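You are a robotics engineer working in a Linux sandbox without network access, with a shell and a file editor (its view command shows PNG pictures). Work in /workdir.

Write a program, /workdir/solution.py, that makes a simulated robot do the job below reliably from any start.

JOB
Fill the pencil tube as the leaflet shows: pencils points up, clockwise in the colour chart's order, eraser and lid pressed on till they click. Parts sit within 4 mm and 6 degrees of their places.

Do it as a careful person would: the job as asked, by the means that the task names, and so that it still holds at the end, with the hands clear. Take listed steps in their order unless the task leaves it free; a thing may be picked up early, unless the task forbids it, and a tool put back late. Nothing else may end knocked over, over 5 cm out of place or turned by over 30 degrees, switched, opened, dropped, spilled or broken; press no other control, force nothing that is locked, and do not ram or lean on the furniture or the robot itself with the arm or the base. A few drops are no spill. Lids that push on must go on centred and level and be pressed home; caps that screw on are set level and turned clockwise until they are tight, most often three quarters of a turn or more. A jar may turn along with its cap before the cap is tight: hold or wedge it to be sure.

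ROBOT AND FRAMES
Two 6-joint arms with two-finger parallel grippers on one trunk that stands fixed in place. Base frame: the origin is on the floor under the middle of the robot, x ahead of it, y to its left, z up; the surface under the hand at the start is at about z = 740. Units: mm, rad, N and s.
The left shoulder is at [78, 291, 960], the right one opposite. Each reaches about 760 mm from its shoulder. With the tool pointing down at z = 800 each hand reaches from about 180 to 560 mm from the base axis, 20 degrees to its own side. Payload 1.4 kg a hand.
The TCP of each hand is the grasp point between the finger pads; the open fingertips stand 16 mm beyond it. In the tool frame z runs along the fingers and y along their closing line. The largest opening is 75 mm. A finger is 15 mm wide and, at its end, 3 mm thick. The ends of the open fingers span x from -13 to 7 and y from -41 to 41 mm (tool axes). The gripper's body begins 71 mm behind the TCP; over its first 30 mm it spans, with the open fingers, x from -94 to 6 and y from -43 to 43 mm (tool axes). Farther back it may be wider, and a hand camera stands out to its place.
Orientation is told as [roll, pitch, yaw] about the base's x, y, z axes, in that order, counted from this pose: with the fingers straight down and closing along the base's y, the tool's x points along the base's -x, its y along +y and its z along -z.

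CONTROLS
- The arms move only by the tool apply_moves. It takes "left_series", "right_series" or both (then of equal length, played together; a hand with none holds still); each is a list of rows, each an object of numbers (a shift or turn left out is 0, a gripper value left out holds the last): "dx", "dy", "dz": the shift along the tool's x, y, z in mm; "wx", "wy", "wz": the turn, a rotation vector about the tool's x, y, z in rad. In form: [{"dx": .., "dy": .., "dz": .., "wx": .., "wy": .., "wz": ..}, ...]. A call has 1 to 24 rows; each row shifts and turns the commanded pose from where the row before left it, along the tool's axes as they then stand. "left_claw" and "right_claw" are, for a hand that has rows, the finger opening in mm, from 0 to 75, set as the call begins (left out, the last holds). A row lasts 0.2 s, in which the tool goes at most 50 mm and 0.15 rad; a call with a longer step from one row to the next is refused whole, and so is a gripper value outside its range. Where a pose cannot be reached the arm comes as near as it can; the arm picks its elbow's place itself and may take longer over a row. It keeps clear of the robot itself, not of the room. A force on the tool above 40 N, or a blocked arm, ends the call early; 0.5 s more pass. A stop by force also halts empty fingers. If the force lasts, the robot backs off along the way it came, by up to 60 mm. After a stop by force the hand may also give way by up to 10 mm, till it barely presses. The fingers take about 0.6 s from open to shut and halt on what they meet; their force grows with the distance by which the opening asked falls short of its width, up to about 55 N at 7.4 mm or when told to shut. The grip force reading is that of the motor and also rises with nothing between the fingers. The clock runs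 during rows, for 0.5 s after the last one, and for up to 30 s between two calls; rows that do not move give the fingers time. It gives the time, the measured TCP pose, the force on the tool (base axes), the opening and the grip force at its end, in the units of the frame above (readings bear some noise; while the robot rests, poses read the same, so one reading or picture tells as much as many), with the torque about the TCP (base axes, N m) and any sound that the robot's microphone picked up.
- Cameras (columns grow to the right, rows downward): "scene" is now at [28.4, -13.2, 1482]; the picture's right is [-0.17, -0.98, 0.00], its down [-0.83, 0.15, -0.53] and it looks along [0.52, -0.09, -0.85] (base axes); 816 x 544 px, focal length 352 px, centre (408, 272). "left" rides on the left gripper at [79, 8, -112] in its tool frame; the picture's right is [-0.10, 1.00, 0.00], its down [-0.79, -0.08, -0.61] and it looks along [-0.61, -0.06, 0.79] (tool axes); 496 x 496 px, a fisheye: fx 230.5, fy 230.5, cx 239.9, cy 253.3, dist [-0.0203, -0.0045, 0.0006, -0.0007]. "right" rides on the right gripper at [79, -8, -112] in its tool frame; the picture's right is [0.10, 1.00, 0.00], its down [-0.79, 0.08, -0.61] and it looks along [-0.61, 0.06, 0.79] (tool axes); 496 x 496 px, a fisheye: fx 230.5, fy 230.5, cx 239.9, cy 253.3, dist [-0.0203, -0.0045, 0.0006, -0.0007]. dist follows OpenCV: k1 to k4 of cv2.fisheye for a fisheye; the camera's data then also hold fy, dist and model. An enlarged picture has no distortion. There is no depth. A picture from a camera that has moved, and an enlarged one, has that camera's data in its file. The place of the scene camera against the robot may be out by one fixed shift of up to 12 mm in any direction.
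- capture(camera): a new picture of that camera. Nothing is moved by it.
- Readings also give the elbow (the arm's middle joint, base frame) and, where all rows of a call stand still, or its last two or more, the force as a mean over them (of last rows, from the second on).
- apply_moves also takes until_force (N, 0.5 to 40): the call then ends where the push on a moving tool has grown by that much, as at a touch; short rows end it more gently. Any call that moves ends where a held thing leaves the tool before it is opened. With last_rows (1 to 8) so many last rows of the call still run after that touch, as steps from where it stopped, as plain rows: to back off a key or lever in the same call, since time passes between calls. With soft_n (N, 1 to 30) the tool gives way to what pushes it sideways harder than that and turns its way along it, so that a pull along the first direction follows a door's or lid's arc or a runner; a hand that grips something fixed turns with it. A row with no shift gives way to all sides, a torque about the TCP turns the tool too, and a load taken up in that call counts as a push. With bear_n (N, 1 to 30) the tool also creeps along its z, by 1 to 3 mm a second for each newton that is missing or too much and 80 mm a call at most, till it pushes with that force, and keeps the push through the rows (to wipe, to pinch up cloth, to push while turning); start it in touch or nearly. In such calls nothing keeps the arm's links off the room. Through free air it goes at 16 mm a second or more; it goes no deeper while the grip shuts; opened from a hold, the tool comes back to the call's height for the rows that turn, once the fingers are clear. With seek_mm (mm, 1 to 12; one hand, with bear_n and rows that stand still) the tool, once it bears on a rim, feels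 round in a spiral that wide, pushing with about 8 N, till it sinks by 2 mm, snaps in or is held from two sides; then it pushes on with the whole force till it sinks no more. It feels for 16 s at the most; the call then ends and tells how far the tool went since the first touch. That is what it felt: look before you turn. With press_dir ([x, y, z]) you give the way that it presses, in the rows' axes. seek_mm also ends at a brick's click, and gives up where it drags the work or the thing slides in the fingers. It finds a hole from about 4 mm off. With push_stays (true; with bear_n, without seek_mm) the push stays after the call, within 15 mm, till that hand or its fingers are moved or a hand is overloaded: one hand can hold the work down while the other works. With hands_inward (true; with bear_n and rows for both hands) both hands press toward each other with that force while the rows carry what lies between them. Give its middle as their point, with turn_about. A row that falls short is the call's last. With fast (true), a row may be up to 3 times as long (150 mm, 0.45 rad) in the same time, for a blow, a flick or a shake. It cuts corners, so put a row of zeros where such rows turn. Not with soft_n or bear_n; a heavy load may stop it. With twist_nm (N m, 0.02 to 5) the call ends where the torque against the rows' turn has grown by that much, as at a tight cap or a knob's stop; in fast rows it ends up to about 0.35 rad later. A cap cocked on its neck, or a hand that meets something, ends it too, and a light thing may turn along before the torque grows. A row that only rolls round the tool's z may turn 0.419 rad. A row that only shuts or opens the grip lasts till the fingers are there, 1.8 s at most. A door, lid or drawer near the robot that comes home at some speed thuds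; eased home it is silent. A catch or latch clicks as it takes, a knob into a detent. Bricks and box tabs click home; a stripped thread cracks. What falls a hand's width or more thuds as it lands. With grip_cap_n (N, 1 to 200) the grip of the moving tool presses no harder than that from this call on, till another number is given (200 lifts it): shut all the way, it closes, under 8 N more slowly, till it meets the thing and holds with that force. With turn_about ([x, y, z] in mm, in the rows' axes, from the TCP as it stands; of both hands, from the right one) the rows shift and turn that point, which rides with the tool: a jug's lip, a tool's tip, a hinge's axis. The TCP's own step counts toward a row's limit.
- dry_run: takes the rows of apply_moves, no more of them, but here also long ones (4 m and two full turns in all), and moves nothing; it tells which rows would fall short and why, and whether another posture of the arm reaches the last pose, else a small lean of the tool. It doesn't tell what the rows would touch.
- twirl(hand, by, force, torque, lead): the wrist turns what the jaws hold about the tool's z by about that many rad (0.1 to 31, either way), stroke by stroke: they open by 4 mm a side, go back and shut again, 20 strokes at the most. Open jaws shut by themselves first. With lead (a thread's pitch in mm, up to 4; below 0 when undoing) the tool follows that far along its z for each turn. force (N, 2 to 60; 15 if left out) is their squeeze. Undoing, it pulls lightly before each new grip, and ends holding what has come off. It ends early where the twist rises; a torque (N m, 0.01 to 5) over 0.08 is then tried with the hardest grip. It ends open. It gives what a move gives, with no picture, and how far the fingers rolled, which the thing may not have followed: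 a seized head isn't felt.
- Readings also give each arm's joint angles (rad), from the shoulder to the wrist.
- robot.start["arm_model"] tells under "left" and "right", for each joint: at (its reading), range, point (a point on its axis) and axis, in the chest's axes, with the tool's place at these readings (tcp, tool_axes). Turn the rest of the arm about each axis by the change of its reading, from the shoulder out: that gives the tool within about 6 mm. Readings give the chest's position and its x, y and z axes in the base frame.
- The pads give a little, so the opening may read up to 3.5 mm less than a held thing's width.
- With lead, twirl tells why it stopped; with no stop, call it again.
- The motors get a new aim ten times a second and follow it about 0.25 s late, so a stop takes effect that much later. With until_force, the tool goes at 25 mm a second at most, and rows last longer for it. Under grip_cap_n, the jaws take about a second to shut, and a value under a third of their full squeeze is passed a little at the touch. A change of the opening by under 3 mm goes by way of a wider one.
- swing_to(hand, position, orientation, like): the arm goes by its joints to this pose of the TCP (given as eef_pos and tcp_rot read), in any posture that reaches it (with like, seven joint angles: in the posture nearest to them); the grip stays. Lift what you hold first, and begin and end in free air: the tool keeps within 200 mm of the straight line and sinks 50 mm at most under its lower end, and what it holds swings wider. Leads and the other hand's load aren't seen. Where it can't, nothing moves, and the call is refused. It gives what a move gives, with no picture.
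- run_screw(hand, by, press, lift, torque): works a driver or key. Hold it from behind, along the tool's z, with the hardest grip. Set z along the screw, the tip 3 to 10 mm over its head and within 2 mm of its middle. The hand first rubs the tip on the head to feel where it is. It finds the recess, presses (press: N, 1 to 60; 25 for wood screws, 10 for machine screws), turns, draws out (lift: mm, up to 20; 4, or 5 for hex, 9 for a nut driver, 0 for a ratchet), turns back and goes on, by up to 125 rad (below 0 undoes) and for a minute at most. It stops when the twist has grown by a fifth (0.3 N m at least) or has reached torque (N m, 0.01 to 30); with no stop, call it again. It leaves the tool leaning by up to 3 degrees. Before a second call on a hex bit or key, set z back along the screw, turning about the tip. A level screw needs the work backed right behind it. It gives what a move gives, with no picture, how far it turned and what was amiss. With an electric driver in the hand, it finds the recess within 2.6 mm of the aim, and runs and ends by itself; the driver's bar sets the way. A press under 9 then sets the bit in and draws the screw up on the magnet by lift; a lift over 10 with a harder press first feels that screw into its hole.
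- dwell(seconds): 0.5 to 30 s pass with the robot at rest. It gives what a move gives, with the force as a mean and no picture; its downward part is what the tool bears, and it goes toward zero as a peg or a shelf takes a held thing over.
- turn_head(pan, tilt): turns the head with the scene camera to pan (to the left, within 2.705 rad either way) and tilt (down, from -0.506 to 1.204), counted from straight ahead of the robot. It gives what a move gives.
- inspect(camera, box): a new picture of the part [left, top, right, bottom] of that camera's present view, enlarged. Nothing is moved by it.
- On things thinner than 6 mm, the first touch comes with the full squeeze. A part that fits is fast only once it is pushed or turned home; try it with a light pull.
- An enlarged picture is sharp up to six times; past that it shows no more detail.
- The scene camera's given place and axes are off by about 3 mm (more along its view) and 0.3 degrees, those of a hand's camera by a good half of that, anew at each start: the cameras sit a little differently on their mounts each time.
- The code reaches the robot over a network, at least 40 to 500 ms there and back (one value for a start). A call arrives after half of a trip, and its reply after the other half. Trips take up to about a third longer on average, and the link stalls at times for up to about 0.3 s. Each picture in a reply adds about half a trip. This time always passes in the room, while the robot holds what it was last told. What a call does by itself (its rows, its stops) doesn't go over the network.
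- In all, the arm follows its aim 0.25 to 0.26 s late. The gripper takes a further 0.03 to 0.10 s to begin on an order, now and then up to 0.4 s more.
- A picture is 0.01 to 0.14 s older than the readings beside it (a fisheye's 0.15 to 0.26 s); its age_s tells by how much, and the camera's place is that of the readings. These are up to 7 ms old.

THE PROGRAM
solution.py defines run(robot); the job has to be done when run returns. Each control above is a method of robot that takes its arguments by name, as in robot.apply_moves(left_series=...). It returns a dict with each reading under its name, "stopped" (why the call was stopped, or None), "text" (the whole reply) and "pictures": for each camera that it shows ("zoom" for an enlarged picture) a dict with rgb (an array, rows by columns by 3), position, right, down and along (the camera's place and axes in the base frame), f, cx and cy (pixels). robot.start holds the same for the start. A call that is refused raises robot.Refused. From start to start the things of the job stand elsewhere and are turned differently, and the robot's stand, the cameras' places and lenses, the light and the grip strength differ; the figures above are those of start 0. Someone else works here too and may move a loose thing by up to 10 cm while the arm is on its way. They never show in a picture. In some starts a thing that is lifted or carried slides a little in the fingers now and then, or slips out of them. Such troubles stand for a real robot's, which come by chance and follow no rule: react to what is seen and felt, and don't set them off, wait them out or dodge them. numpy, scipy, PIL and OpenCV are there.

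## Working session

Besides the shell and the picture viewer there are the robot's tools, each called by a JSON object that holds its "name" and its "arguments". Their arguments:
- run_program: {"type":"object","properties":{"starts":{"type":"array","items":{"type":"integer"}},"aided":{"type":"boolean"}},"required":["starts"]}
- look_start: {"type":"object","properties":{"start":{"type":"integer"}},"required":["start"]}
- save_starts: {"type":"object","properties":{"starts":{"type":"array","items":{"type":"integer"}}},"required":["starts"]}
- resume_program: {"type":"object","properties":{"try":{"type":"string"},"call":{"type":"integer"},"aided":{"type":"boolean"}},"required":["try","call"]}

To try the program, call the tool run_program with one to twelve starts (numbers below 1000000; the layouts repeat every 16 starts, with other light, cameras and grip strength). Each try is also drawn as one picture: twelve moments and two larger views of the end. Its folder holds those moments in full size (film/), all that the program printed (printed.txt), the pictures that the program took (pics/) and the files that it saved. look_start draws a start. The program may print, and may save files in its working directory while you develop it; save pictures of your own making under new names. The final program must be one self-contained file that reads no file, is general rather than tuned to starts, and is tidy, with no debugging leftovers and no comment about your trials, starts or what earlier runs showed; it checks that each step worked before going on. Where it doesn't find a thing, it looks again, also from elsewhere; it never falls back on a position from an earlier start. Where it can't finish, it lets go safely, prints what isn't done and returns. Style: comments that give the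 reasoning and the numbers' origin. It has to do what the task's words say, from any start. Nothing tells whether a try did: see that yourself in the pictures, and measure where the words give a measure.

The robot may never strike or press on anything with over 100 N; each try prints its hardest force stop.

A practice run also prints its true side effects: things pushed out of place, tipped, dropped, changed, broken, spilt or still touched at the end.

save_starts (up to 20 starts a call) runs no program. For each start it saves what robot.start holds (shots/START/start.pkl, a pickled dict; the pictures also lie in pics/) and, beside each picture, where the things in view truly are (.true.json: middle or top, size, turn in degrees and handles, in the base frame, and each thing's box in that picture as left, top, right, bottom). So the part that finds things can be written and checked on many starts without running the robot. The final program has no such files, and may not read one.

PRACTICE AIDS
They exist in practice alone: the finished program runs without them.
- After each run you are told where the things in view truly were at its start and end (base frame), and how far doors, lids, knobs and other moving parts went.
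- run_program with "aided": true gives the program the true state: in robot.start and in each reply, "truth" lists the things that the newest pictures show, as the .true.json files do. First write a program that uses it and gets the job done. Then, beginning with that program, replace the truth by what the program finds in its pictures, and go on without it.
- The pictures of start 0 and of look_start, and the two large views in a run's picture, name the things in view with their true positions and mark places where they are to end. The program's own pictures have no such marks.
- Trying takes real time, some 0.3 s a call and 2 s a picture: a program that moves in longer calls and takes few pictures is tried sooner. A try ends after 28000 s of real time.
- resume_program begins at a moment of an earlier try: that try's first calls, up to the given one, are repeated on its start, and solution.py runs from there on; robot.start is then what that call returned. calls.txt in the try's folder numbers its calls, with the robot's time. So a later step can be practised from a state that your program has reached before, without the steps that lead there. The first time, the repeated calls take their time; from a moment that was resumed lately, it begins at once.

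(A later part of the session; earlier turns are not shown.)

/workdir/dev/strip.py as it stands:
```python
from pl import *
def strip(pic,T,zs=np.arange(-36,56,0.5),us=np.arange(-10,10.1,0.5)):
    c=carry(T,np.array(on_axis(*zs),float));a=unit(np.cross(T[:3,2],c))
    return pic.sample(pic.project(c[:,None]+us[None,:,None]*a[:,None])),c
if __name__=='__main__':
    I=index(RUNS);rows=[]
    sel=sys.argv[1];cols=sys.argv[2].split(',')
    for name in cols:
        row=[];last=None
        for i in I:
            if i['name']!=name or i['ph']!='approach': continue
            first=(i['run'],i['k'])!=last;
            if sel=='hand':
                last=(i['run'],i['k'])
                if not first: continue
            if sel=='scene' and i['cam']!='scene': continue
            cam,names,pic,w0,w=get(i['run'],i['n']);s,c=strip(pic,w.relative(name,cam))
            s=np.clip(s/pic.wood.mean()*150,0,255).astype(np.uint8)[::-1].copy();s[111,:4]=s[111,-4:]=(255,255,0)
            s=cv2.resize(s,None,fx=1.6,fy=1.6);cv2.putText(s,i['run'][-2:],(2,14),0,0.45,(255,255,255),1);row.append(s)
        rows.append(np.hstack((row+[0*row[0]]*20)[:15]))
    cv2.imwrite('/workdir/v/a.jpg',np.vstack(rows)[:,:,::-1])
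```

```bash
cd /workdir/dev; cat parts/5_rig.py parts/6_find.py
```

```text
# ------------------------------------------------------------------ moving and looking

# The share of an outline found on edges: true fits give 0.6 to 0.95, false ones less.
GOOD_FIT, SURE_FIT = 0.5, 0.6
# By how much a joint that is moved misses its goal (rad); the first one has backlash too.
STEER_SCATTER = np.array([0.0030, 0.0012, 0.0016, 0.0012, 0.0012, 0.0012])
JOINT_SETS = np.array(list(itertools.product((0, 1), repeat=6)))


def allowance(within, turn=0.12):
    """The miss that may be left: sideways, in height, in lean and in turn about the upright."""
    lean = min(0.012 * within, turn)
    return np.array([within, within, max(within, 2), lean, lean, turn])


class Rig:
    """The robot's controls, kept in step with the estimate."""

    def __init__(self, robot):
        self.robot = robot
        self.arms = {side: Arm(side, robot.start) for side in ("left", "right")}
        self.views = {name: Picture(name, data) for name, data in robot.start["pictures"].items()}
        self.world = World(self.arms, self.views)
        self.mounts = {side: [] for side in self.arms}  # how cameras' and tools' readings differ
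        self.clicks = 0

    def tool(self, arm):
        return self.world.pose(arm.side + " tool")

    def listen(self, reply):
        heard = str(reply.get("heard"))
        self.clicks += "snap" in heard or "click" in heard
        return reply

    def note(self, reply):
        """Take in the readings of a reply."""
        self.listen(reply)
        for arm in self.arms.values():
            before = arm.q
            arm.read(reply)
            self.world.travelled(arm, arm.q - before)

    def anchor(self, arm, aim):
        """Set the robot's commanded pose outright, as rows can only shift it from where it is."""
        pose = arm.shoulder @ chain(aim)[-1] @ frame(turn=-Y * np.pi)
        arm.aim = aim
        with suppress(self.robot.Refused):
            self.note(self.robot.swing_to(
                hand=arm.side, position=pose[:3, 3].tolist(), like=arm.posture,
                orientation=Rotation.from_matrix(pose[:3, :3]).as_euler("xyz").tolist()))

    def play(self, arm, aims, still=1, **options):
        """Take an arm's aim through joint angles, a row each. Tells why, if it was cut short."""
        rows = arm.rows_through(aims) + [{}] * still
        if len(aims):
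            arm.aim, arm.parked = aims[-1], False
        for first in range(0, len(rows), 24):
            options[arm.side + "_series"] = rows[first:first + 24]
            reply = self.robot.apply_moves(**options)
            self.note(reply)
            why = reply["stopped"] or next((key for key in reply if "out of reach" in key), None)
            if why:  # a stop changes what both arms are commanded to
                for each in self.arms.values():
                    self.anchor(each, each.q)
                return why
        return None

    def drive(self, arm, waypoints, stride, moved=np.ones(6), extra=np.zeros(6), **options):
        """Move the joints through waypoints, each aim leading its joint by friction and lag."""
        path, here = [], arm.q
        for waypoint in waypoints:
            path += between(here, waypoint, stride)
            here = waypoint
        steps = np.diff([arm.q, *path, path[-1]], axis=0)
        way = np.where(abs(steps[-2]) > 1e-6, np.sign(steps[-2]), 0) * moved
        # A joint that is to stay gets its aim eased toward the middle of its friction.
        middle = (arm.slack[1] - arm.slack[-1]) / 2
        rest = middle + 0.6 * np.clip(arm.aim - arm.q - middle - extra, -FRICTION, FRICTION)
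        leads = np.where(way != 0, arm.ahead(steps[:-1]), rest) + extra + WRIST_LEAD * steps[1:]
        aims = []
        for aim in np.clip(path + leads, LOWER + 0.005, UPPER - 0.005):
            aims += between(aims[-1] if aims else arm.aim, aim, 49, 0.149)
        arm.last_way = np.where(way != 0, way, arm.last_way)
        return self.play(arm, aims, **options)

    def travel(self, arm, goal, **options):
        """Go to joint angles through free air, drawing the hand up and back where that is needed."""
        obstacles = self.world.obstacles(arm)
        ends = [self.world.clearance(arm, q, obstacles) for q in (arm.q, goal)]
        best, best_gap = None, -np.inf
        for lifts in sorted(itertools.product((0, 0.15, 0.35, 0.6), repeat=2), key=sum):
            # Leaning the upper arm back lifts the hand; the wrist takes back most of the tilt.
            vias = [np.clip(q + lift * np.array([0, -1, 0, 0.6, 0, 0]), LOWER + 0.05, UPPER - 0.05)
                    for q, lift in zip((arm.q, goal), lifts) if lift]
            route = [arm.q, *vias, goal]
            path = [q for a, b in zip(route, route[1:]) for q in between(a, b, 30)]
            # 35 mm cover the lag and the cut corners; next to the ends their own gap must do.
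            wanted = [min(35, ends[0] + 4 * k, ends[1] + 4 * (len(path) - 1 - k)) for k in range(len(path))]
            gap = min(self.world.clearance(arm, q, obstacles) - want for q, want in zip(path, wanted))
            if gap > best_gap:
                best, best_gap = route[1:], gap
            if gap > -1:
                break
        if best_gap < -25:
            raise Setback(f"the {arm.side} arm found no free way")
        if why := self.drive(arm, best, 42, still=3, **options):
            raise Setback(f"the {arm.side} arm was stopped: {why}")

    def park(self, arm, swing=0.9):
        """Fold an arm away to its own side, where it hides nothing."""
        goal = np.array([swing * arm.outward, -0.35, 1.95, 0.8, 0, 0])
        if abs(goal - arm.q).max() > 0.15:
            self.travel(arm, goal)
            self.anchor(arm, arm.aim)  # hundreds of rows add up to some thousandths of a rad
        arm.parked = True

    def relax(self, arm):
        """Bring the aims back to within the joints' friction, so that the hand pushes no more."""
        self.drive(arm, [arm.q], 10, np.zeros(6))

    def miss(self, arm, goal, point, q=None):
        """What a point of the tool and the tool's turn lack of a goal pose, in the base's axes."""
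        tool = self.world.links(arm, q)[-1]
        return np.concatenate([carry(goal, point) - carry(tool, point), twist_of(goal @ inverse(tool))[3:]])

    def steer(self, arm, goal, point, allowed, stride, push=None):
        """One step toward a goal pose, weighing the miss at a point of the tool by what is allowed.

        Every joint that moves adds its own scatter, so the step uses just the set of joints that
        promises the least miss. In touch with something, push (N) leans the aims downward as well.
        """
        motions = self.world.joint_motions(arm, carry(self.tool(arm), point))
        scaled, miss = motions / allowed[:, None], self.miss(arm, goal, point) / allowed
        solvers = np.linalg.pinv(scaled * JOINT_SETS[:, None, :])
        steps = solvers @ miss
        scatter = STEER_SCATTER * np.where(steps * arm.last_way > 0, 1, 1.5) * JOINT_SETS
        cost = ((miss - steps @ scaled.T) ** 2).sum(1) + (scatter ** 2 * (scaled ** 2).sum(0)).sum(1)
        choice = 1 + np.argmin(cost[1:])
        step = steps[choice]
        step = step + solvers[choice] @ (self.miss(arm, goal, point, arm.q + step) / allowed)
        step = (step - np.clip(0.15 * step, -0.002, 0.002)) * JOINT_SETS[choice]  # short needs no turning back
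        if room_left(arm.q + step) < 0:
            raise Setback(f"the {arm.side} arm is at the end of its reach")
        extra = -(push or 0) * motions[2] / 1000 / STIFFNESS
        still = int(abs(step).max() > 0.004)
        if why := self.drive(arm, [arm.q + step], stride, JOINT_SETS[choice], extra, still=still):
            raise Setback(f"the {arm.side} arm was stopped: {why}")
        if push is None:
            arm.learn(step)

    def glide(self, arm, goal, point, within, turn=0.12, stride=14, leg=45):
        """Steer along a straight line, leg by leg, until the point is within so many mm."""
        allowed, tries = allowance(within, turn), 6
        while tries > 0:
            miss = self.miss(arm, goal, point)
            if max(np.linalg.norm((miss / allowed)[:2]), abs(miss / allowed)[2:].max()) < 1:
                return
            share = 1 / np.ceil(np.linalg.norm(miss[:3]) / leg + 1e-9)
            tries -= 1 if share == 1 else 0.2
            self.steer(arm, shifted(goal, (share - 1) * miss[:3]), point, allowed, stride)
        if np.linalg.norm(self.miss(arm, goal, point)[:3]) > 2 * within + 3:
            raise Setback(f"the {arm.side} hand was held up")

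    def claw(self, arm, opening, squeeze=200):
        """Set the fingers and give them time; told to shut, they hold with squeeze newtons."""
        arm.opening = opening
        self.play(arm, [], still=5 if opening == 0 else 2, grip_cap_n=squeeze, **{arm.side + "_claw": opening})

    def picture(self, camera, points, margin):
        """A new picture, enlarged so that it holds these points even if they are margin mm off."""
        return self.enlarged(camera, self.box(self.views[camera], carry(inverse(self.world.pose(camera)), points), margin))

    def enlarged(self, camera, box):
        """A new picture of a box of the view, or of the whole view if there is no box."""
        if box is None:
            data = self.listen(self.robot.capture(camera=camera))["pictures"][camera]
        else:
            data = self.listen(self.robot.inspect(camera=camera, box=[int(v) for v in box]))["pictures"]["zoom"]
        picture = Picture(camera, data, self.views[camera].wood)
        if camera == "scene":
            self.world.offset[camera] = picture.pose
        else:  # the picture's pose is a newer reading of the arm than the last reply
            arm, mounts = self.arms[camera], self.mounts[camera]
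            seat = inverse(arm.shoulder) @ picture.pose
            mounts.append(twist_of(inverse(chain(arm.q)[-1] @ self.world.offset[camera]) @ seat))
            arm.q = joints_for(seat @ inverse(self.world.offset[camera] @ from_twist(np.median(mounts, axis=0))))
        return picture

    @staticmethod
    def box(view, points, margin):
        """The part of a view to enlarge for points (camera's axes) that may be margin mm off."""
        points = points[view.shows(points)]
        if not len(points):
            return None
        pixels = view.project(points)
        pad = 3 + margin * view.focal / np.linalg.norm(points, axis=1).min()
        low, high = pixels.min(0) - pad, pixels.max(0) + pad
        least = view.size / 6 if view.fisheye is None else 50  # past six times nothing is gained
        half = np.minimum(np.maximum(high - low, least), view.size) / 2
        middle = np.clip((low + high) / 2, half, view.size - half)
        # A fisheye's box is enlarged only if its corners lie within 63 degrees (247 pixels).
        for _ in range(12):
            if view.fisheye is None or np.linalg.norm(abs(middle - view.centre) + half) < 247:
                return [*(middle - half), *(middle + half)]
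            middle, half = middle - unit(middle - view.centre), half - half / half.max()
        return None

    def look(self, camera, names, focus=None):
        """Measure parts in one picture. Per part: True if seen, False if not there, None if hidden."""
        world = self.world
        if focus is None:
            focus = np.vstack([carry(world.pose(name), SHAPES[name].skin) for name in names])
        margin = 2.5 * np.sqrt(np.diag(world.doubt(names[0], camera)[0])[:3].max())
        picture, seen = self.picture(camera, focus, margin), {}
        for name in reversed(names):  # the first one last, when what hides it has been placed
            world.loosen(name, FIT_FLOOR / 2)  # the same view again is no fresh evidence
            fit = world.fit(picture, name)
            seen[name] = fit and bool(fit.quality > GOOD_FIT)
            if seen[name]:
                world.accept(fit)
        return seen


# ------------------------------------------------------------------ finding parts

RACK = 761.4  # height of a pencil's axis in the tray's racks

# A place where a part may be: the poses to try there, how far off they may be (told in the
# axes of place, which is a pose as well), and the camera that saw it.
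Guess = namedtuple("Guess", "score place poses deviations camera")


def lying(middle, axis, length):
    """The pose of a part that lies with its middle at a point; its x is upright."""
    return along(middle - axis * length / 2, axis, np.cross(Z, axis))


def best_shift(world, picture, name, pose, shifts, fresh):
    """The best of some shifts of a part from a pose, as its score and the shifted pose."""
    shape, back = SHAPES[name], inverse(world.pose(picture.camera))
    colour, spots = shape.paints[0]
    spots = carry(pose, spots) + shifts[:, None]
    likely = picture.like(colour, carry(back, spots)).mean(1) > 0.15
    shifts = shifts[likely & (fresh(spots).mean(1) > 0.4) if fresh else likely]
    if not len(shifts):
        return 0, pose
    eye = inverse(back @ pose)[:3, 3]
    outline = shape.outline(eye)
    keep = ~shape.hides(outline.points, eye, -0.5) & ~outline.spins.any(1)
    template = Template(picture, back @ pose, Outline(*(a[keep] for a in outline)), shape.paints)
    scores = template.scores(np.hstack([shifts @ pose[:3, :3], 0 * shifts]), 2 if fresh else 1)
    return scores.max(), shifted(pose, shifts[scores.argmax()])


def round_guesses(world, picture, name, fresh):
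    """The best-scoring place of a round part in each cell of the table that a picture shows."""
    back, hidden = inverse(world.pose(picture.camera)), world.blinds(picture.camera)
    shape, cell = SHAPES[name], 80
    rests, lean = [np.eye(4)], 0.003
    if fresh and name != "holder":
        ways = circle(1, 0, int(shape.height / 3) + 8)  # from one to the next, its ends move 8 mm at most
        rests, lean = rests + [lying(Z * shape.radius, way, shape.height) for way in ways], 0.02
    # The holder stands on the table, which fixes all heights; the rest may be 6 mm up, in a tray.
    lift = 0 if name == "holder" else 3
    deviations = spread((6, 6, max(lift, 0.3)), (lean, lean, 0.1))
    turns = np.radians((0, 12, 24)) if shape.marks else [0]  # the holes repeat every 36 degrees
    for middle in table_grid(cell) + Z * lift:
        if not picture.shows(carry(back, middle), -40):
            continue
        pixel = np.linalg.norm(carry(back, middle)) / picture.focal
        step = max((4 if fresh else 2.5) * pixel, 2.0)
        steps = np.arange(-cell / 2, cell / 2 + step, step)
        shifts = np.array(list(itertools.product(steps, steps, [0])))
        trials = [best_shift(world, picture, name, shifted(rest, middle), shifts, fresh) for rest in rests]
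        scores, poses = zip(*sorted(trials, key=lambda trial: -trial[0])[:5])
        place = carry(poses[0], Z * shape.height / 2)
        if scores[0] and not hidden(place[None], name)[0]:
            poses = [pose @ frame(turn=Z * turn) for pose in poses for turn in turns]
            yield Guess(scores[0], frame(place), poses, deviations, picture.camera)


def pencil_guesses(world, picture, name, fresh):
    """Where a picture shows a bar of a pencil's colour and length, in the racks or anywhere."""
    back = inverse(world.pose(picture.camera))

    def like(points):
        return picture.like(name, carry(back, points))

    def bar(points, way):
        aside = 9 * np.cross(Z, way)
        return like(points) - np.maximum(like(points + aside), like(points - aside))

    spots = table_grid(3) + Z * (10 if fresh else RACK - TABLE)
    spots = spots[picture.shows(carry(back, spots))]
    spots = spots[(like(spots) > 0.15) & (fresh(spots) if fresh else True)]
    # Only thin things count: the colour must fade on two opposite sides.
    thin = np.max([bar(spots, way) for way in circle(1, 0, 8)[:4]], axis=0)
    spots = spots[np.argsort(-thin)[:300]]
    ways = circle(1, 0, 180)[:90]
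    runs = np.linspace(-74, 74, 12)[:, None] * ways[:, None]
    scores = bar(spots[:, None, None] + runs, ways[:, None]).mean(-1)
    paint = np.pad(np.ones(79), 6, constant_values=-1) / 79  # 157 mm of colour and none beyond
    deviations = spread((9, 7, 8), (0.04, 0.08, 0.02)) if fresh else spread((0.5, 4, 5), (0.03, 0.004, 0.02))
    for k in np.argsort(-scores.max(1))[:40]:
        way = ways[scores[k].argmax()]
        line = spots[k] + np.arange(-168, 169, 2)[:, None] * way
        matches = np.convolve(bar(line, way) * picture.shows(carry(back, line)), paint, "same")
        middle = line[matches.argmax()]
        poses = [lying(middle, axis, 157) for axis in (way, -way)]
        yield Guess(matches.max(), lying(middle, way, 0), poses, deviations, picture.camera)


def pointed(picture, pose):
    """How far the stretch where a pencil's cone should be stands out from both its sides.

    That is 1.5 or more at a point, and 0.5 or less beyond a blunt end.
    """
    cone = carry(pose, np.array(on_axis(*range(159, 174))))
    aside = 4.5 * unit(np.cross(pose[:3, 2], cone))
    here, *sides = colour_features(picture.sample(picture.project(np.array([cone, cone + aside, cone - aside])))
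                                   / picture.wood)
    return np.linalg.norm(sides - here, axis=-1).min(0).mean()


def best_apart(guesses, distance, count):
    """The best few guesses, no two of them near each other."""
    chosen = []
    for guess in sorted(guesses, key=lambda guess: -guess.score):
        if all(np.linalg.norm((guess.place - other.place)[:3, 3]) > distance for other in chosen):
            chosen.append(guess)
    return chosen[:count]


class Finder:
    """Searches the whole table for parts whose place is not known."""

    def __init__(self, rig):
        self.rig, self.world = rig, rig.world
        self.first_view = None

    def begin(self):
        """Find all parts as they are laid out, and keep the view for telling changes later."""
        self.first_view = self.rig.enlarged("scene", None)
        self.find(list(SHAPES), self.survey())

    def changes(self):
        """A test for points at which the head sees something else than it did at first."""
        view, back = self.rig.enlarged("scene", None), inverse(self.world.pose("scene"))
        gaps = np.linalg.norm(view.features - self.first_view.features, axis=-1)
        changed = cv2.dilate(cv2.blur(gaps, (2, 2)), np.ones((5, 5))) > 0.6
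        return lambda points: changed.T[tuple(view.cells(carry(back, points)))]

    def survey(self):
        """The reachable table from the scene camera, in overlapping enlarged tiles."""
        view = self.rig.views["scene"]
        spots = np.vstack([table_grid(20) + Z * z for z in (0, 120)])
        spots = carry(inverse(self.world.pose("scene")), spots)
        pixels = view.project(spots[view.shows(spots)])
        tile, low = view.size / 2.5, pixels.min(0)
        high = np.maximum(pixels.max(0) - tile, low)
        counts = np.ceil((high - low) / (tile - 90)).astype(int) + 1  # 90 pixels hold a pencil
        for corner in itertools.product(*map(np.linspace, low, high, counts)):
            yield self.rig.enlarged("scene", [*corner, *(corner + tile)])

    def find(self, names, pictures, fresh=None):
        """Look for parts in pictures, and try the likeliest places until the outline fits at one.

        They are taken to be as laid out, unless fresh tells the points where they may have fallen.
        """
        guesses = {name: [] for name in names}
        for name in names:
            self.world.forget(name)
        for picture in pictures:
            for name in names:
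                guessing = pencil_guesses if name in PENCILS else round_guesses
                guesses[name] += guessing(self.world, picture, name, fresh)
        return all([any(self.confirm(name, guess) for guess in best_apart(guesses[name], 16, 4))
                    for name in names])

    def confirm(self, name, guess):
        """Keep the one of a guess's poses that fits an enlarged picture best, if it fits well."""
        world, options = self.world, []
        skin = np.vstack([carry(pose, SHAPES[name].skin) for pose in guess.poses])
        picture = self.rig.picture(guess.camera, skin, 20)
        for pose in guess.poses:
            world.attach(name, None, pose, guess.deviations, guess.place)
            fit = world.fit(picture, name)
            if fit:
                point = pointed(picture, fit.start @ from_twist(fit.twist)) if name in PENCILS else 0
                options.append((fit.quality + 0.6 * fit.paint + 0.3 * point, pose, fit))
        world.forget(name)
        if options:
            _, pose, fit = max(options, key=lambda option: option[0])
            if fit.quality > SURE_FIT:
                world.attach(name, None, pose, guess.deviations, guess.place)
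                world.accept(fit)
        return world.knows(name)

    def search(self, name):
        """Find a part: from the head, and then with each free hand's camera from three places."""
        rig, tiles = self.rig, list(self.survey())
        if self.find([name], tiles, self.changes()) or self.find([name], tiles):
            return
        for arm in rig.arms.values():
            if arm.holds:
                continue
            for swing in (0.35, -0.15, -0.65):
                # The hand is then 300 mm over the table, and its camera looks ahead and down.
                rig.travel(arm, np.array([swing * arm.outward, 0.25, 1.45, 1.44, 0, 0]))
                if self.find([name], [rig.enlarged(arm.side, None)], lambda points: points[..., 2] > 0):
                    return rig.park(arm)
            rig.park(arm)
        raise Setback(f"the {name} is nowhere to be seen")

    def locate(self, name):
        """Measure a loose part where it was, or else search for it. True if it has moved."""
        if self.world.knows(name):
            self.world.loosen(name, spread((1, 1, 0), 0), frame(self.world.pose(name)[:3, 3]))
            if self.rig.look("scene", [name])[name] is not False:
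                return False
        self.search(name)
        return True
```

```bash
cd /workdir/dev; sed -n 1,300p parts/7_job.py
```

```text
# ------------------------------------------------------------------ the job

# base: what a part goes on; seat: the height of its foot there; mouth: the height at which it
# enters; play: how far it can sit off centre; grip: the height of the pads on it; width: its
# width there; opening: of the fingers around it; squeeze and press: newtons for holding it
# and, at the most, for pressing it home (the eraser clicks at about 6 and the lid at 14).
Part = namedtuple("Part", "base seat mouth play grip width opening squeeze press")
PARTS = {"tube": Part("holder", 9.6, 30, 1.0, 50, 57, 75, 12, 0),
         "insert": Part("tube", 3.6, 88, 0.8, 99, 12, 32, 25, 0),
         "eraser": Part("insert", 104, 112, 0.4, 19, 17, 40, 40, 24),
         **dict.fromkeys(PENCILS, Part("insert", 2.8, 79.8, 0.7, 150, 7, 19, 20, 0)),
         "lid": Part("tube", 68.5, 88, 0.4, 108, 58.6, 75, 25, 24)}  # in the leaflet's order
Plan = namedtuple("Plan", "arm grip tilt taking fitting")
HOPELESS = -0.5  # merits of poses run from 1 (roomy) over 0 (touching) to -1 (out of reach)
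POINTS = 178  # the height of the pencils' points in the insert
# Where a pencil changes hands (given by the left hand): here all joints have 0.8 rad to spare.
HANDOVER = np.array([460.0, -17, 1000]), unit(np.array([0.113, -0.782, 0.614]))
PAD = np.array([-3.0, 0, 5])  # the middle of the pads in the tool's axes
# How far a part may shift and turn between the pads, in the tool's axes, as it is taken or carried.
SETTLING = spread((1.5, 0.4, 1.5), (0.012, 0.03, 0.012))
SLIP = spread((1.5, 0.1, 1.5), (0.004, 0.03, 0.004))
# How far the tube and the insert can be nudged within their play.
NUDGE = spread((0.4, 0.4, 0.2), (0.005, 0.005, 0.03))


def gripping(point, heading, tilt):
    """The tool's pose with the middle of its pads at a point."""
    return hand_pose(point, heading, tilt) @ frame(-PAD)


def above_table(grip, gap):
    """A grip, raised if need be so that the fingertips keep a gap from the table."""
    return shifted(grip, Z * max(TABLE + gap - carry(grip, FINGERS[1].skin)[:, 2].min(), 0))


def grip_at(name, pose, tilt, way):
    """The grip on a part at a pose. way is the heading if it stands; if it lies, +1 leans the
    fingers toward its top and -1 toward its foot. 50 mm up, a pencil is between the racks."""
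    point = carry(pose, Z * (50 if name in PENCILS and not stands(pose) else PARTS[name].grip))
    return above_table(gripping(point, way if stands(pose) else bearing(way * pose[:3, 2]), tilt), -2)


def backed(pose, distance):
    """A tool pose drawn back between the planes of its pads, a little steeper than the fingers."""
    return pose @ frame(-distance * (Z + 0.25 * X))


class Job:
    """The leaflet's steps, each with its checks."""

    def __init__(self, robot):
        self.rig = Rig(robot)
        self.world, self.arms = self.rig.world, list(self.rig.arms.values())
        self.finder = Finder(self.rig)
        self.first_hole, self.pressed = 0, set()
        self.veer = 0  # turns the liked headings, so that a step that keeps failing goes another way

    def other(self, arm):
        return self.arms[arm is self.arms[0]]

    # -- where things go

    def mouth(self, name):
        """Where a part's foot enters its base, in the base's axes."""
        if name in PENCILS:
            return HOLES[(self.first_hole - PENCILS.index(name)) % 10]
        return Z * PARTS[name].mouth

    def seat(self, name):
        return self.mouth(name) + Z * (PARTS[name].seat - PARTS[name].mouth)

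    def foot(self, name):
        """A part's foot as seen from its mouth."""
        return self.world.relative(name, PARTS[name].base)[:3, 3] - self.mouth(name)

    def entered(self, name):
        foot = self.foot(name)
        return foot[2] < 1 and np.hypot(*foot[:2]) < 3.5

    def is_home(self, name):
        """Within 3 mm and 4 degrees of its seat, which leaves the task's bounds a margin.

        A pencil's height is seen to about 3 mm only; one that sticks does so far higher up.
        """
        pose = self.world.relative(name, PARTS[name].base)
        x, y, z = pose[:3, 3] - self.seat(name)
        return (np.hypot(x, y) < 3 and z < (7 if name in PENCILS else 3) and pose[2, 2] > np.cos(np.radians(4))
                and (name in self.pressed or not PARTS[name].press))

    def clear_height(self, name):
        """How far above its mouth a part's foot clears all that stands in the tube."""
        return 25 + (POINTS + 4 - PARTS[name].mouth if name in (*PENCILS, "lid") else 0)

    def over(self, arm, height, heading):
        """The tool's pose that holds its part upright, with the foot at a height above its mouth."""
        name = arm.holds
        foot = self.world.pose(PARTS[name].base) @ frame(self.mouth(name) + Z * height)
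        tool = self.world.relative(arm.side + " tool", name)
        return foot @ frame(turn=Z * (heading + np.pi / 2 - bearing((foot @ tool)[:3, 1]))) @ tool

    def on_load(self, arm, height=0):
        """The point of the held part's axis at a height above its foot, in the tool's axes."""
        return carry(self.world.relative(arm.holds, arm.side + " tool"), Z * height)

    def hold(self, arm):
        """Height of the pads on the held part, and the tool's tilt when that stands upright."""
        tool = self.world.relative(arm.side + " tool", arm.holds)
        return carry(tool, PAD)[2], np.arctan2(-tool[2, 0], -tool[2, 2])

    # -- planning

    def reach(self, arm, pose):
        q = self.world.joints(arm, pose)
        if room_left(q) < 0.02:
            raise Setback(f"the {arm.side} arm cannot reach that far")
        return q

    def ease(self, arm, poses, opening, ignore):
        """Up to 1: how much room an arm has at these poses, in its joints and among the parts."""
        joints = [self.world.joints(arm, pose) for pose in poses]
        if any(q is None for q in joints):
            return -1
        # An elbow at 0.55 rad is only 6 mm from full stretch, which the arm's error may use up.
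        room = min(min(room_left(q), q[2] - 0.55) for q in joints)
        if room < 0.08:
            return -1
        obstacles = self.world.obstacles(arm, ignore)
        gap = min(self.world.clearance(arm, q, obstacles, opening, coarse=False) for q in joints)
        return min(room / 0.35, gap / 20, 1)

    def best_heading(self, arm, point, tilt, rise, opening, ignore, liked):
        """The roomiest heading for a grip at a point, the nearer to the liked one the better."""
        def merit(heading):
            grip = gripping(point, heading, tilt)
            poses = [grip, backed(grip, 60), shifted(grip, Z * rise)]
            return self.ease(arm, poses, opening, ignore) - 0.25 * abs(wrap(heading - liked - self.veer))
        headings = bearing(point - arm.shoulder[:3, 3]) + np.linspace(-0.9, 0.9, 13)
        return max((merit(heading), heading) for heading in headings)

    def fitting_heading(self, arm, name, tilt):
        """From which side to fit a part: best across the scene camera's view, for two views."""
        part = PARTS[name]
        base = carry(self.world.pose(part.base), self.mouth(name) * [1, 1, 0])
        liked = bearing(base - self.world.pose("scene")[:3, 3]) - arm.outward * 1.1
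        low = POINTS + 18 if name in PENCILS else part.seat + part.grip
        high = part.mouth + part.grip + self.clear_height(name)
        return self.best_heading(arm, base + Z * low, tilt, high - low, part.opening,
                                 [name, part.base, *PENCILS], liked)

    def picking_heading(self, arm, name, tilt):
        point = carry(self.world.pose(name), Z * PARTS[name].grip)
        return self.best_heading(arm, point, tilt, 40, PARTS[name].opening, [name, PARTS[name].base],
                                 bearing(point - arm.shoulder[:3, 3]))

    def fitting_tilt(self, arm, name):
        """The merit and the tilt of the grip that suits the fitting best."""
        return max((self.fitting_heading(arm, name, tilt)[0] - 0.5 * abs(tilt - 0.8), tilt)
                   for tilt in (0.8, 0.95, 1.1, 1.25))

    def suits(self, arm):
        """Whether the job can go on from the hold that an arm has on its part."""
        name, (height, tilt) = arm.holds, self.hold(arm)
        if name in PENCILS and height < 100:
            return tilt > 0 and self.fitting_tilt(self.other(arm), name)[0] > HOPELESS
        return self.entered(name) or self.fitting_heading(arm, name, tilt)[0] > HOPELESS

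    def grip_on(self, name, tilt, way):
        """The grip on a part where it is now."""
        return grip_at(name, self.world.pose(name), tilt, way)

    def ease_at(self, arm, name, grip):
        ignore = PENCILS if name in PENCILS else [name]
        return self.ease(arm, [grip, backed(grip, 65)], PARTS[name].opening, ignore)

    def plans(self, name):
        """The ways to take a loose part: arm, grip, and the merits of taking and of fitting it."""
        for arm in self.arms:
            if stands(self.world.pose(name)):
                for tilt in (0.45, 0.6, 0.75, 0.9, 1.05, 1.2):
                    merit, heading = self.picking_heading(arm, name, tilt)
                    yield Plan(arm, partial(self.grip_on, name, tilt, heading), tilt,
                               merit, self.fitting_heading(arm, name, tilt)[0])
                continue
            # A pencil has to change hands, as no wrist can both take it and stand it up. A round
            # part that has fallen over is taken with the fingers leaning back, to be stood up.
            handed = name in PENCILS and self.fitting_tilt(self.other(arm), name)[0]
            # In other grips than these the fingers' backs would meet the insert's wide body.
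            for tilt, way in (itertools.product((0, 0.2, 0.45, 0.6, 0.75), (1, -1)) if name in PENCILS
                              else ((-0.5, 1), (-0.35, 1), (0, 1), (0.2, 1), (0.8, -1), (0.95, -1))):
                grip, fitting = partial(self.grip_on, name, tilt, way), -1
                if way > 0 and name in PENCILS:
                    fitting = handed
                elif way > 0 > tilt:
                    tilt += np.pi / 2
                    fitting = self.fitting_heading(arm, name, tilt)[0]
                yield Plan(arm, grip, tilt, self.ease_at(arm, name, grip()), fitting)

    def bare_places(self, arm, taker, tilt, picture):
        """Tool poses at a tilt that put the load on bare wood, with how well taker can take it there."""
        name, world = arm.holds, self.world
        held, back = world.relative(name, arm.side + " tool"), inverse(world.pose("scene"))
        for spot, heading in itertools.product(table_grid(40), np.linspace(-2, 2, 11)):
            grip = gripping(spot, heading, tilt)
            skin = carry(grip @ held, SHAPES[name].skin)
            grip = above_table(shifted(grip, Z * (TABLE - skin[:, 2].min())), 0)
            around = (skin[::3, None] * [1, 1, 0] + circle(35, TABLE, 6)).reshape(-1, 3)
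            if np.percentile(picture.like("wood", carry(back, around)), 2) < 0.25:
                continue
            placing = self.ease_at(arm, name, grip)
            if placing > 0:
                again = ((0.6, bearing(spot - taker.shoulder[:3, 3])) if stands(grip @ held)
                         else (0.6 if name in PENCILS else -0.5, 1))
                taking = self.ease_at(taker, name, grip_at(name, grip @ held, *again))
                yield min(placing, taking) - abs(spot[1]) / 2000 - abs(heading) / 20, grip

    def bare_place(self, arm, taker):
        """The tool's pose for putting its load down: standing if it can be, and else lying."""
        picture, tilt = self.rig.enlarged("scene", None), self.hold(arm)[1]
        for lean in (tilt, tilt - np.sign(tilt) * np.pi / 2)[arm.holds in PENCILS:]:
            if options := list(self.bare_places(arm, taker, lean, picture)):
                return max(options, key=lambda option: option[0])[1]
        raise Setback(f"there is no room to put the {arm.holds} down")

    # -- measuring

    def see(self, camera, name):
        if not self.rig.look(camera, [name])[name]:
            raise Setback(f"the {camera} camera does not show the {name} where it was")

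    def see_load(self, arm, cameras):
        """Measure how the held part sits in the fingers now; it may have slid on the way."""
        for widening in (2, 6):
            self.world.loosen(arm.holds, widening * SLIP, self.rig.tool(arm))
            if any(self.rig.look(camera, [arm.holds])[arm.holds] for camera in cameras):
                return
        raise Setback(f"the {arm.holds} is not seen in the hand")

    def gauge(self, arm, cameras, slip):
        """Measure the held part together with its base; gives the foot's place from the mouth."""
        name, world = arm.holds, self.world
        base = PARTS[name].base
        world.loosen(name, slip * SLIP, self.rig.tool(arm))
        others = [base] if base == "holder" else [base, world.parent[base]]
        skin, sunk = SHAPES[name].skin, max(-self.foot(name)[2], 0)
        rim = circle(40, 30, 12) if base == "holder" else circle(29, 76, 12)
        focus = np.vstack([carry(world.pose(name), skin[(skin[:, 2] > sunk - 10) & (skin[:, 2] < sunk + 45)]),
                           carry(world.pose(base), rim)])
        based = loaded = missed = False
        for camera in dict.fromkeys([*cameras, arm.side, "scene"]):
            if camera in cameras or not based or (missed and not loaded):
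                seen = self.rig.look(camera, [name, *others], focus)
                based, loaded = based or any(seen[other] for other in others), loaded or seen[name]
                # A part that is merely hidden keeps its estimate: its flanks alone would mislead.
                missed = missed or (camera == arm.side and seen[name] is False)
        if not based:
            raise Setback(f"the {base} is not where it was")
        if missed and not (loaded or self.entered(name)):
            raise Setback(f"the {name} has slid in the fingers")
        return self.foot(name)

    # -- single actions

    def take(self, arm, name, grip, opening):
        """Close in on a part and grip it. grip() gives the tool's pose from the newest estimate."""
        rig, world, part = self.rig, self.world, PARTS[name]
        turn = 0.025 if name in PENCILS else 0.12  # the pads must lie along a pencil
        unsure = np.sqrt(np.trace(world.doubt(name, arm.side)[0][:3, :3])) > 8
        arm.opening = opening
        rig.travel(arm, self.reach(arm, backed(grip(), 110 if unsure else 65)), **{arm.side + "_claw": opening})
        for distance, within in ((60, 6), (24, 2.5), (0, 1.8))[0 if unsure else 1:]:
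            self.see(arm.side, name)
            rig.glide(arm, above_table(backed(grip(), distance), 5), PAD, within, turn)
        rig.look(arm.side, [name])  # the fingers may hide it by now
        rig.glide(arm, above_table(grip(), 5), PAD, 2.2, turn)
        if above_table(grip(), 3)[2, 3] > grip()[2, 3]:
            self.lower(arm, grip())
        rig.claw(arm, 0, part.squeeze)
        if not -5 < arm.width - part.width < 2.5:
            raise Setback(f"the fingers shut to {arm.width:.0f} mm on the {name}")
        arm.holds = name
        pose, tool = world.pose(name), rig.tool(arm)
        at_pads = carry(pose, Z * carry(inverse(pose), carry(tool, PAD))[2])
        centred = shifted(pose, -tool[:3, 1] * carry(inverse(tool), at_pads)[1])
        world.attach(name, arm.side + " tool", centred, SETTLING, tool)

    def lift(self, arm, height):
        self.rig.glide(arm, shifted(self.rig.tool(arm), Z * height), PAD, 8)

    def lower(self, arm, pose):
        """Go down to a pose in short steps, or until the table bears the fingers or their load."""
        rig = self.rig
        for _ in range(5):
            height = rig.tool(arm)[2, 3] - pose[2, 3]
            rig.steer(arm, shifted(pose, Z * max(height - 4, 0)), PAD, allowance(1.5, 0.03), 4, 0.5)
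            if not 1 < rig.tool(arm)[2, 3] - pose[2, 3] < height - 1.2:
                break
        rig.relax(arm)

    def back_off(self, arm, opening):
```

```bash
cd /workdir/dev; sed -n 300,560p parts/7_job.py
```

```text
    def back_off(self, arm, opening):
        """Open the fingers and draw them off what is between them."""
        arm.holds = None
        self.rig.claw(arm, opening)
        self.rig.glide(arm, backed(self.rig.tool(arm), 48), PAD, 8, stride=20, leg=25)

    def set_down(self, arm, taker):
        """Put the held part on the table, lowering it until the table bears it, and let go."""
        rig, name = self.rig, arm.holds
        rig.park(arm)
        with suppress(Setback):  # even unseen it has to be put down
            self.see_load(arm, [arm.side])
        grip = self.bare_place(arm, taker)
        rig.travel(arm, self.reach(arm, shifted(grip, 45 * Z)))
        rig.glide(arm, shifted(grip, 8 * Z), PAD, 2, 0.03, leg=20)
        self.lower(arm, shifted(grip, -12 * Z))
        pose = self.world.pose(name)
        gap = carry(pose, SHAPES[name].skin)[:, 2].min() - TABLE
        self.world.attach(name, None, shifted(pose, -Z * gap), spread(4, 0.03))
        self.back_off(arm, PARTS[name].opening)
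        rig.park(arm)

    def pick(self, name):
        """Take a loose part, if possible with a hold from which the job can go on."""
        plans = list(self.plans(name))
        direct = [plan for plan in plans if min(plan.taking, plan.fitting) > HOPELESS]
        # A tilt of 0.6 rad keeps both the hand's camera off the table and the wrist low.
        plan = max(direct or plans, key=lambda plan: (min(plan.taking, plan.fitting) if direct else plan.taking)
                   - 0.5 * abs(plan.tilt - 0.6))
        if plan.taking <= HOPELESS:
            raise Setback(f"no hand reaches the {name}")
        self.take(plan.arm, name, plan.grip, PARTS[name].opening)
        if not self.entered(name):
            self.lift(plan.arm, 35)
        return plan.arm

    def hand_over(self, giver):
        """Pass a pencil to the other hand, which takes it from above, next to its point."""
        rig, world, name = self.rig, self.world, giver.holds
        taker = self.other(giver)
        tilt = self.fitting_tilt(taker, name)[1]
        origin, axis = (v * [1, giver.outward, 1] for v in HANDOVER)
        held, options = world.relative(giver.side + " tool", name), []
        on_flats = bearing(held[:, 1]) - np.pi / 2  # the giver's pads have settled on two flats
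        for spin in np.radians(np.arange(0, 360, 20)):
            pose = along(origin, axis) @ frame(turn=Z * spin)
            for flat in on_flats + np.radians(np.arange(0, 360, 60)):
                grip = frame(turn=Z * flat) @ gripping(Z * PARTS[name].grip, 0, tilt)
                room = min(room_left(world.joints(arm, backed(pose @ tool, distance)))
                           for arm, tool in ((giver, held), (taker, grip)) for distance in (0, 65))
                options.append((room, pose @ held, grip))
        _, offer, grip = max(options, key=lambda option: option[0])
        rig.travel(giver, self.reach(giver, offer))
        self.see_load(giver, ["scene", giver.side])  # the giver's own camera sees it end on
        self.take(taker, name, lambda: world.pose(name) @ grip, 30)
        self.back_off(giver, 30)
        rig.park(giver)
        return taker

    def approach(self, arm, heading):
        """Carry the held part over its mouth and bring it down to just above that."""
        rig, top = self.rig, self.clear_height(arm.holds)
        rig.travel(arm, self.reach(arm, self.over(arm, top, heading)))
        self.see_load(arm, [arm.side, "scene"])
        self.gauge(arm, ["scene"] if top > 30 else [arm.side], 0)
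        if top > 30:  # down between the pencils, in short legs that stay within their gaps
            rig.glide(arm, self.over(arm, top - 15, heading), self.on_load(arm), 1.5)
            if arm.holds == "lid":
                self.gauge(arm, [arm.side], 0.1)
            rig.glide(arm, self.over(arm, 14, heading), self.on_load(arm), 2.5, leg=24)
            self.gauge(arm, [arm.side], 0.1)
        rig.glide(arm, self.over(arm, 7, heading), self.on_load(arm), 1.5, leg=20)

    def sink(self, arm, heading):
        """Lower the held part into its mouth. False if it lands on the rim instead.

        A step that makes no way is followed by a shorter one with more push: aiming far below
        what bears the part would only drive the hand sideways.
        """
        rig, world, name = self.rig, self.world, arm.holds
        part = PARTS[name]
        # A pencil slides the rest of its way, as the fingers must stay above the others' points.
        end = (POINTS + 18 - self.hold(arm)[0] if name in PENCILS else part.seat) - part.mouth
        clicks, leg, push, unseen = rig.clicks, 4.0, 0, 0
        height = self.foot(name)[2]
        for _ in range(40):
            leg = min(leg, max((height - end) / 2, 3))
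            goal = self.over(arm, max(height - leg, end - 1), heading)
            rig.steer(arm, goal, self.on_load(arm, max(-height, 0)), allowance(0.6), 4, push)
            gone = height - self.foot(name)[2]
            height, unseen = height - gone, unseen + gone
            if rig.clicks > clicks if part.press else height < end + 1.5:
                return True
            # Under a hard push the arm gives, which its readings show as way made.
            stalled = gone < min(0.3 * leg, 1) or push > 8 and part.press
            leg, push = (2, push + 2 + push / 3) if stalled else (np.clip(1.6 * gone, 2, 9), push * (gone < leg))
            if (stalled and push > 3) or unseen > 20:
                world.loosen(part.base, NUDGE)
                foot, unseen = self.gauge(arm, [arm.side], 0.5), 0
                height = foot[2]
                if rig.clicks > clicks:
                    return True
                if push > max(part.press, 9) or (height > -2 and np.hypot(*foot[:2]) > 1.5):
                    break
        if part.press:  # a click between two calls goes unheard; then the full push vouches for it
            return push > part.press and height < end + 2
        return height < max(end + 3, -15)

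    def insert(self, arm, heading):
        """Line the held part up just above its mouth and sink it, afresh if it does not go in."""
        rig, name = self.rig, arm.holds
        for _ in range(4):
            if self.gauge(arm, [arm.side, "scene"], 0.3)[2] > 0:
                rig.glide(arm, self.over(arm, 2.5, heading), self.on_load(arm), 0.6, stride=4)
            if self.sink(arm, heading):
                return self.pressed.add(name)
            rig.relax(arm)
            rig.glide(arm, self.over(arm, 5, heading), self.on_load(arm), 2, stride=5, leg=12)
        raise Setback(f"the {name} does not go home on the {PARTS[name].base}")

    def release(self, arm):
        """Let go of the held part and measure, from the hand and from the head, that it is home."""
        rig, world, name = self.rig, self.world, arm.holds
        base, play = PARTS[name].base, PARTS[name].play
        rig.relax(arm)
        held = world.relative(name, base)
        seat, drop = frame(self.seat(name), Z * bearing(held[:, 0])), max(held[2, 3] - PARTS[name].seat, 0)
        leeway = spread((play, play, 2 + min(drop, 4)), (play / 70, play / 70, 0.1))
        world.attach(name, base, world.pose(base) @ seat, leeway)
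        self.back_off(arm, PARTS[name].opening)
        for other in {base, world.parent[base]} - {None, "holder"}:
            world.loosen(other, NUDGE)
        seen = rig.look(arm.side, [name, base])[name]
        rig.park(arm)
        seen = rig.look("scene", [name, base])[name] or seen
        if not seen:  # it may have stuck where it was let go
            world.attach(name, base, world.pose(base) @ held, spread((1, 1, 3 + drop / 2), (0.03, 0.03, 0.1)))
        if not (seen and self.is_home(name)):
            raise Setback(f"the {name} does not sit home")
        if name in PENCILS:  # its hole tells its place better than the pictures do
            world.attach(name, base, world.pose(base) @ seat, leeway)

    # -- the steps

    def fit(self, name):
        """Bring a part home from whatever state it is in, if need be by way of the table."""
        arm = next((arm for arm in self.arms if arm.holds == name), None)
        for _ in range(4):
            if arm is None:
                self.finder.locate(name)
                if self.is_home(name):
                    return
                arm = self.pick(name)
            if self.suits(arm):
                break
            fitter = max(self.arms, key=lambda arm: self.fitting_tilt(arm, name)[0])
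            self.set_down(arm, self.other(fitter) if name in PENCILS else fitter)
            arm = None
        else:
            raise Setback(f"no hand reaches both the {name} and the {PARTS[name].base}")
        if name in PENCILS and self.hold(arm)[0] < 100:
            arm = self.hand_over(arm)
        if self.entered(name):
            heading = bearing(self.rig.tool(arm)[:, 1]) - np.pi / 2
        else:
            heading = self.fitting_heading(arm, name, self.hold(arm)[1])[1]
            if name == PENCILS[0]:
                self.choose_first_hole(heading)
            self.approach(arm, heading)
        self.insert(arm, heading)
        self.release(arm)

    def choose_first_hole(self, heading):
        """The last holes, which are the hardest to see, are to face the head and the hand."""
        insert = self.world.pose("insert")
        to_head = unit(self.world.pose("scene")[:2, 3] - insert[:2, 3])
        open_side = bearing(to_head - [np.cos(heading), np.sin(heading)])
        self.first_hole = round((open_side - bearing(insert[:, 0])) / (2 * np.pi / 10) - 0.5)

    def lose(self, arm):
        """The load has slipped out. Over its mouth it may have fallen in, so it is sought there first."""
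        name, arm.holds = arm.holds, None
        base = PARTS[name].base
        if self.world.knows(base) and np.hypot(*self.foot(name)[:2]) < 6:
            self.world.attach(name, None, self.world.pose(base) @ frame(self.seat(name)), spread((1, 1, 3), 0.02))
        else:
            self.world.forget(name)

    def recover(self):
        """After a setback: feel what is still held, draw both hands away and find the holder."""
        for arm in sorted(self.arms, key=lambda arm: bool(arm.holds)):
            name = arm.holds
            if name:
                self.rig.claw(arm, 0, PARTS[name].squeeze)
                if arm.width < 0.4 * PARTS[name].width:
                    self.lose(arm)
            if arm.parked:
                continue
            self.rig.relax(arm)
            if not arm.holds:
                self.back_off(arm, max(arm.opening, min(arm.width + 12, 75)))
            elif self.world.knows(PARTS[name].base) and np.hypot(*self.foot(name)[:2]) < 60:
                self.lift(arm, max(self.clear_height(name) - self.foot(name)[2], 1))
            self.rig.park(arm)
        if self.finder.locate("holder") and self.world.parent.get("insert") == "tube":
            self.world.loosen("insert", spread(0, (0, 0, 0.15)))  # it may have been turned as well

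    def persist(self, name):
        """Try a step several times; True once it has worked."""
        for attempt, self.veer in enumerate((0, 0, 0.6, -0.6, 0, 1.2, -1.2, 0)):
            try:
                if attempt or not self.world.knows("holder"):
                    self.recover()
                self.fit(name)
                return True
            except Setback as setback:
                print(f"{name}: {setback}")
        return False

    def work(self):
        """Do all steps in their order; gives the parts that are not fitted."""
        for arm in self.arms:
            self.rig.park(arm)
        self.finder.begin()
        left = list(itertools.dropwhile(self.persist, PARTS))
        if left:
            self.leave()
        return left

    def leave(self):
        """Give up safely: put down what is held and get the hands out of the way."""
        for _ in range(3):
            with suppress(Setback):
                self.recover()
            with suppress(Setback):
                for arm in self.arms:
                    if arm.holds:
                        self.set_down(arm, arm)
                return


def run(robot):
    left = Job(robot).work()
    print("Not fitted: " + ", ".join(left) if left else "The pencil tube is filled and closed.")
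```

```bash
cd /workdir/dev; cat ef.py; cat /tmp/f.py; cat es3.py; cat pl.py; ls /workdir/runs | tail -15
```

```text
"""refit the recorded in-hand pencil looks with the present code"""
from pl import *
import sol
I=index(RUNS[int(sys.argv[1])::2]);out=[];last=None
o=sol.pencil_foot;FT=[]
def pf(*a):
    r=o(*a);FT.append(r);return r
sol.pencil_foot=pf
for i in I:
    if i['ph'] not in('approach','insert','release') or (i['run'][-2:]=='37' and i['n']>350): continue
    first=(i['run'],i['k'])!=last;last=(i['run'],i['k'])
    cam,names,pic,w0,w=get(i['run'],i['n']);name=i['name']
    for b in names[:0:-1]:
        w0.loosen(b,FIT_FLOOR/2);g=w0.fit(pic,b)
        if g and g.quality>.5: w0.accept(g)
    w0.loosen(name,FIT_FLOOR/2);FT.clear()
    f=w0.fit(pic,name);d=np.zeros(3);c=0
    if f:
        c=f.twist@np.linalg.inv(f.prior)@f.twist;w0.accept(f)
        d=carry(w0.pose(name),Z*87.5)-carry(w.pose(name),Z*87.5)
    out.append({**i,'first':first,'nq':f and f.quality,'foot':[x is not None for x in FT],'chi':c,'nE':i['E']-d,'res':FT[-1][1]/FT[-1][0][2] if FT and FT[-1] else None,'tw':f and f.twist})
pickle.dump(out,open(f'/tmp/ef{sys.argv[1]}.pkl','wb'))
import pickle,numpy as np,collections
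np.set_printoptions(precision=1,suppress=True,linewidth=200)
O=sum((pickle.load(open(f'/tmp/ef{k}.pkl','rb')) for k in(0,1)),[])
for key in sorted({(o['ph'],o['cam']=='scene',o['first']) for o in O}):
    A=[o for o in O if (o['ph'],o['cam']=='scene',o['first'])==key]
    print(key,len(A),'None',sum(o['nq'] is None for o in A),'False',sum(o['nq'] is not None and o['nq']<=.5 for o in A),'foot',sum(bool(o['foot'] and o['foot'][-1]) for o in A),
      'res',np.percentile([o['res'] for o in A if o['res'] is not None] or [0],[5,50,95]),'chi',np.percentile([o['chi'] for o in A if o['nq']],[50,90,100]))
A=[o for o in O if o['first']]
print('old',np.percentile([np.linalg.norm(o['E']) for o in A],[50,75,90,100]),'new',np.percentile([np.linalg.norm(o['nE']) for o in A],[50,75,90,100]))
for o in A:
    if np.linalg.norm(o['nE'])>4 or not o['nq']: print(o['run'][-2:],o['n'],o['name'],o['E'],o['nE'],o['nq'],o['foot'],o['chi'])
for o in O:
    if o['nq'] is not None and o['nq']<=.5: print('F',o['run'][-2:],o['n'],o['ph'],o['cam'],o['name'],o['E'],f"old {o['q']} new {o['nq']:.2f} chi {o['chi']:.0f}",o['foot'])
"""strips at the search pose with the scan's verdict"""
from strip import *
import sol
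o=sol.pencil_foot;FT=[]
def pf(pic,pose,seen):
    r=o(pic,pose,seen);FT.append((pose,seen,r));return r
sol.pencil_foot=pf
row=[]
for a in sys.argv[1:]:
    if '_' in a: run=a.replace('_','_start');continue
    cam,names,pic,w0,w=get(run,int(a));name=names[0]
    for b in names[:0:-1]:
        w0.loosen(b,FIT_FLOOR/2);g=w0.fit(pic,b)
        if g and g.quality>.5: w0.accept(g)
    FT.clear();w0.fit(pic,name)
    for pose,seen,r in FT:
        zs=np.arange(-30,60,.5);s,c=strip(pic,pose,zs,np.arange(-12,12.1,.5));s=np.clip(s/pic.wood.mean()*190,0,255).astype(np.uint8)
        eye=inverse(pose)[:3,3];v=np.all([seen(np.outer(zs,Z)+u*unit(np.cross(Z,eye))+7*unit(eye)) for u in(-2,0,2)],0)
        s[:,-2:][~v]=(255,0,0);s[60,:4]=(255,255,0)
        if r is not None:
            k=int((r[1]/r[0][2]+0.4-2.4*abs(eye[2])/np.hypot(*eye[:2])+30)*2)
            if 0<=k<180: s[k,-10:]=(0,255,255)
        s=cv2.resize(s[::-1].copy(),None,fx=2,fy=2)
        for k,t in enumerate((run[-2:]+cam[0],a,name[:4])): cv2.putText(s,t,(1,12+12*k),0,0.4,(255,255,255),1)
        row.append(s)
row+=[0*row[0]]*(-len(row)%12)
cv2.imwrite('/workdir/v/a.jpg',np.vstack([np.hstack(row[k:k+12]) for k in range(0,len(row),12)])[:,:,::-1])
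"""index of the pencil looks of run 023 with the truth of the middle"""
from show import *
import re
def index(runs):
    out=[]
    for run in runs:
        H=np.zeros(3);ph=''
        for l in open(f'/workdir/runs/{run}/log.txt'):
            m=re.search(r'T\[(.*)\]',l);w=l.split()
            if len(w)>2 and w[1]=='==':
                ph=w[2]
                if ph=='fit': k=int(w[0])
            if len(w)>4 and w[1]=='LOOK':
                T=np.array(m[1].split(),float) if m else None;n=w[4].split(':')[0]
                if n in('tube','insert') and ph=='release' and m: H=T
                if n in PENCILS and m: out.append(dict(run=run,n=int(w[0]),cam=w[2],f=float(w[3][1:]),name=n,ph=ph,E=T-H,k=k,hid='hid' in w[4],q=0 if 'hid' in w[4] else float(w[4].split('q')[-1].split('/')[0])))
    return out
RUNS=[f'023_start{s}' for s in(35,37,38,39,41,42,44,46,47,48,49,52)]
if __name__=='__main__':
    I=index(RUNS);bad={(i['run'],i['k']) for i in I if i['ph'] in('approach','insert','sink','release') and np.hypot(*i['E'][:2])>4.5};R={}
    for i in I:
        if (i['run'],i['k']) in bad or i['hid'] or i['ph'] not in('approach','insert','release'): continue
        cam,names,pic,w0,w=get(i['run'],i['n']);T=w.relative(i['name'],cam);hid=w.blinds(cam);C=w.pose(i['name'])
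        def lk(zs):
            p=np.array(on_axis(*zs),float);ok=pic.shows(carry(T,p))&~hid(carry(C,p),i['name'])
            return pic.like(i['name'],carry(T,p[ok])).mean() if ok.any() else np.nan
        R.setdefault((i['name'],i['ph']=='release',cam=='scene'),[]).append((lk(range(4,150,6)),lk(range(-14,-6,2))))
    for k in PENCILS:
        s=''
        for key in((k,False,False),(k,False,True),(k,True,False),(k,True,True)):
            a=np.array(R.get(key,[[np.nan]*2]));s+=f' | in {np.nanpercentile(a[:,0],[5,50]).round(2)}'+(f' out {np.nanpercentile(a[:,1],[50,95]).round(2)}' if not key[1] else '')
        print(k.ljust(7),s)
022_start1
022_start15
022_start4
023_start35
023_start37
023_start38
023_start39
023_start41
023_start42
023_start44
023_start46
023_start47
023_start48
023_start49
023_start52
```

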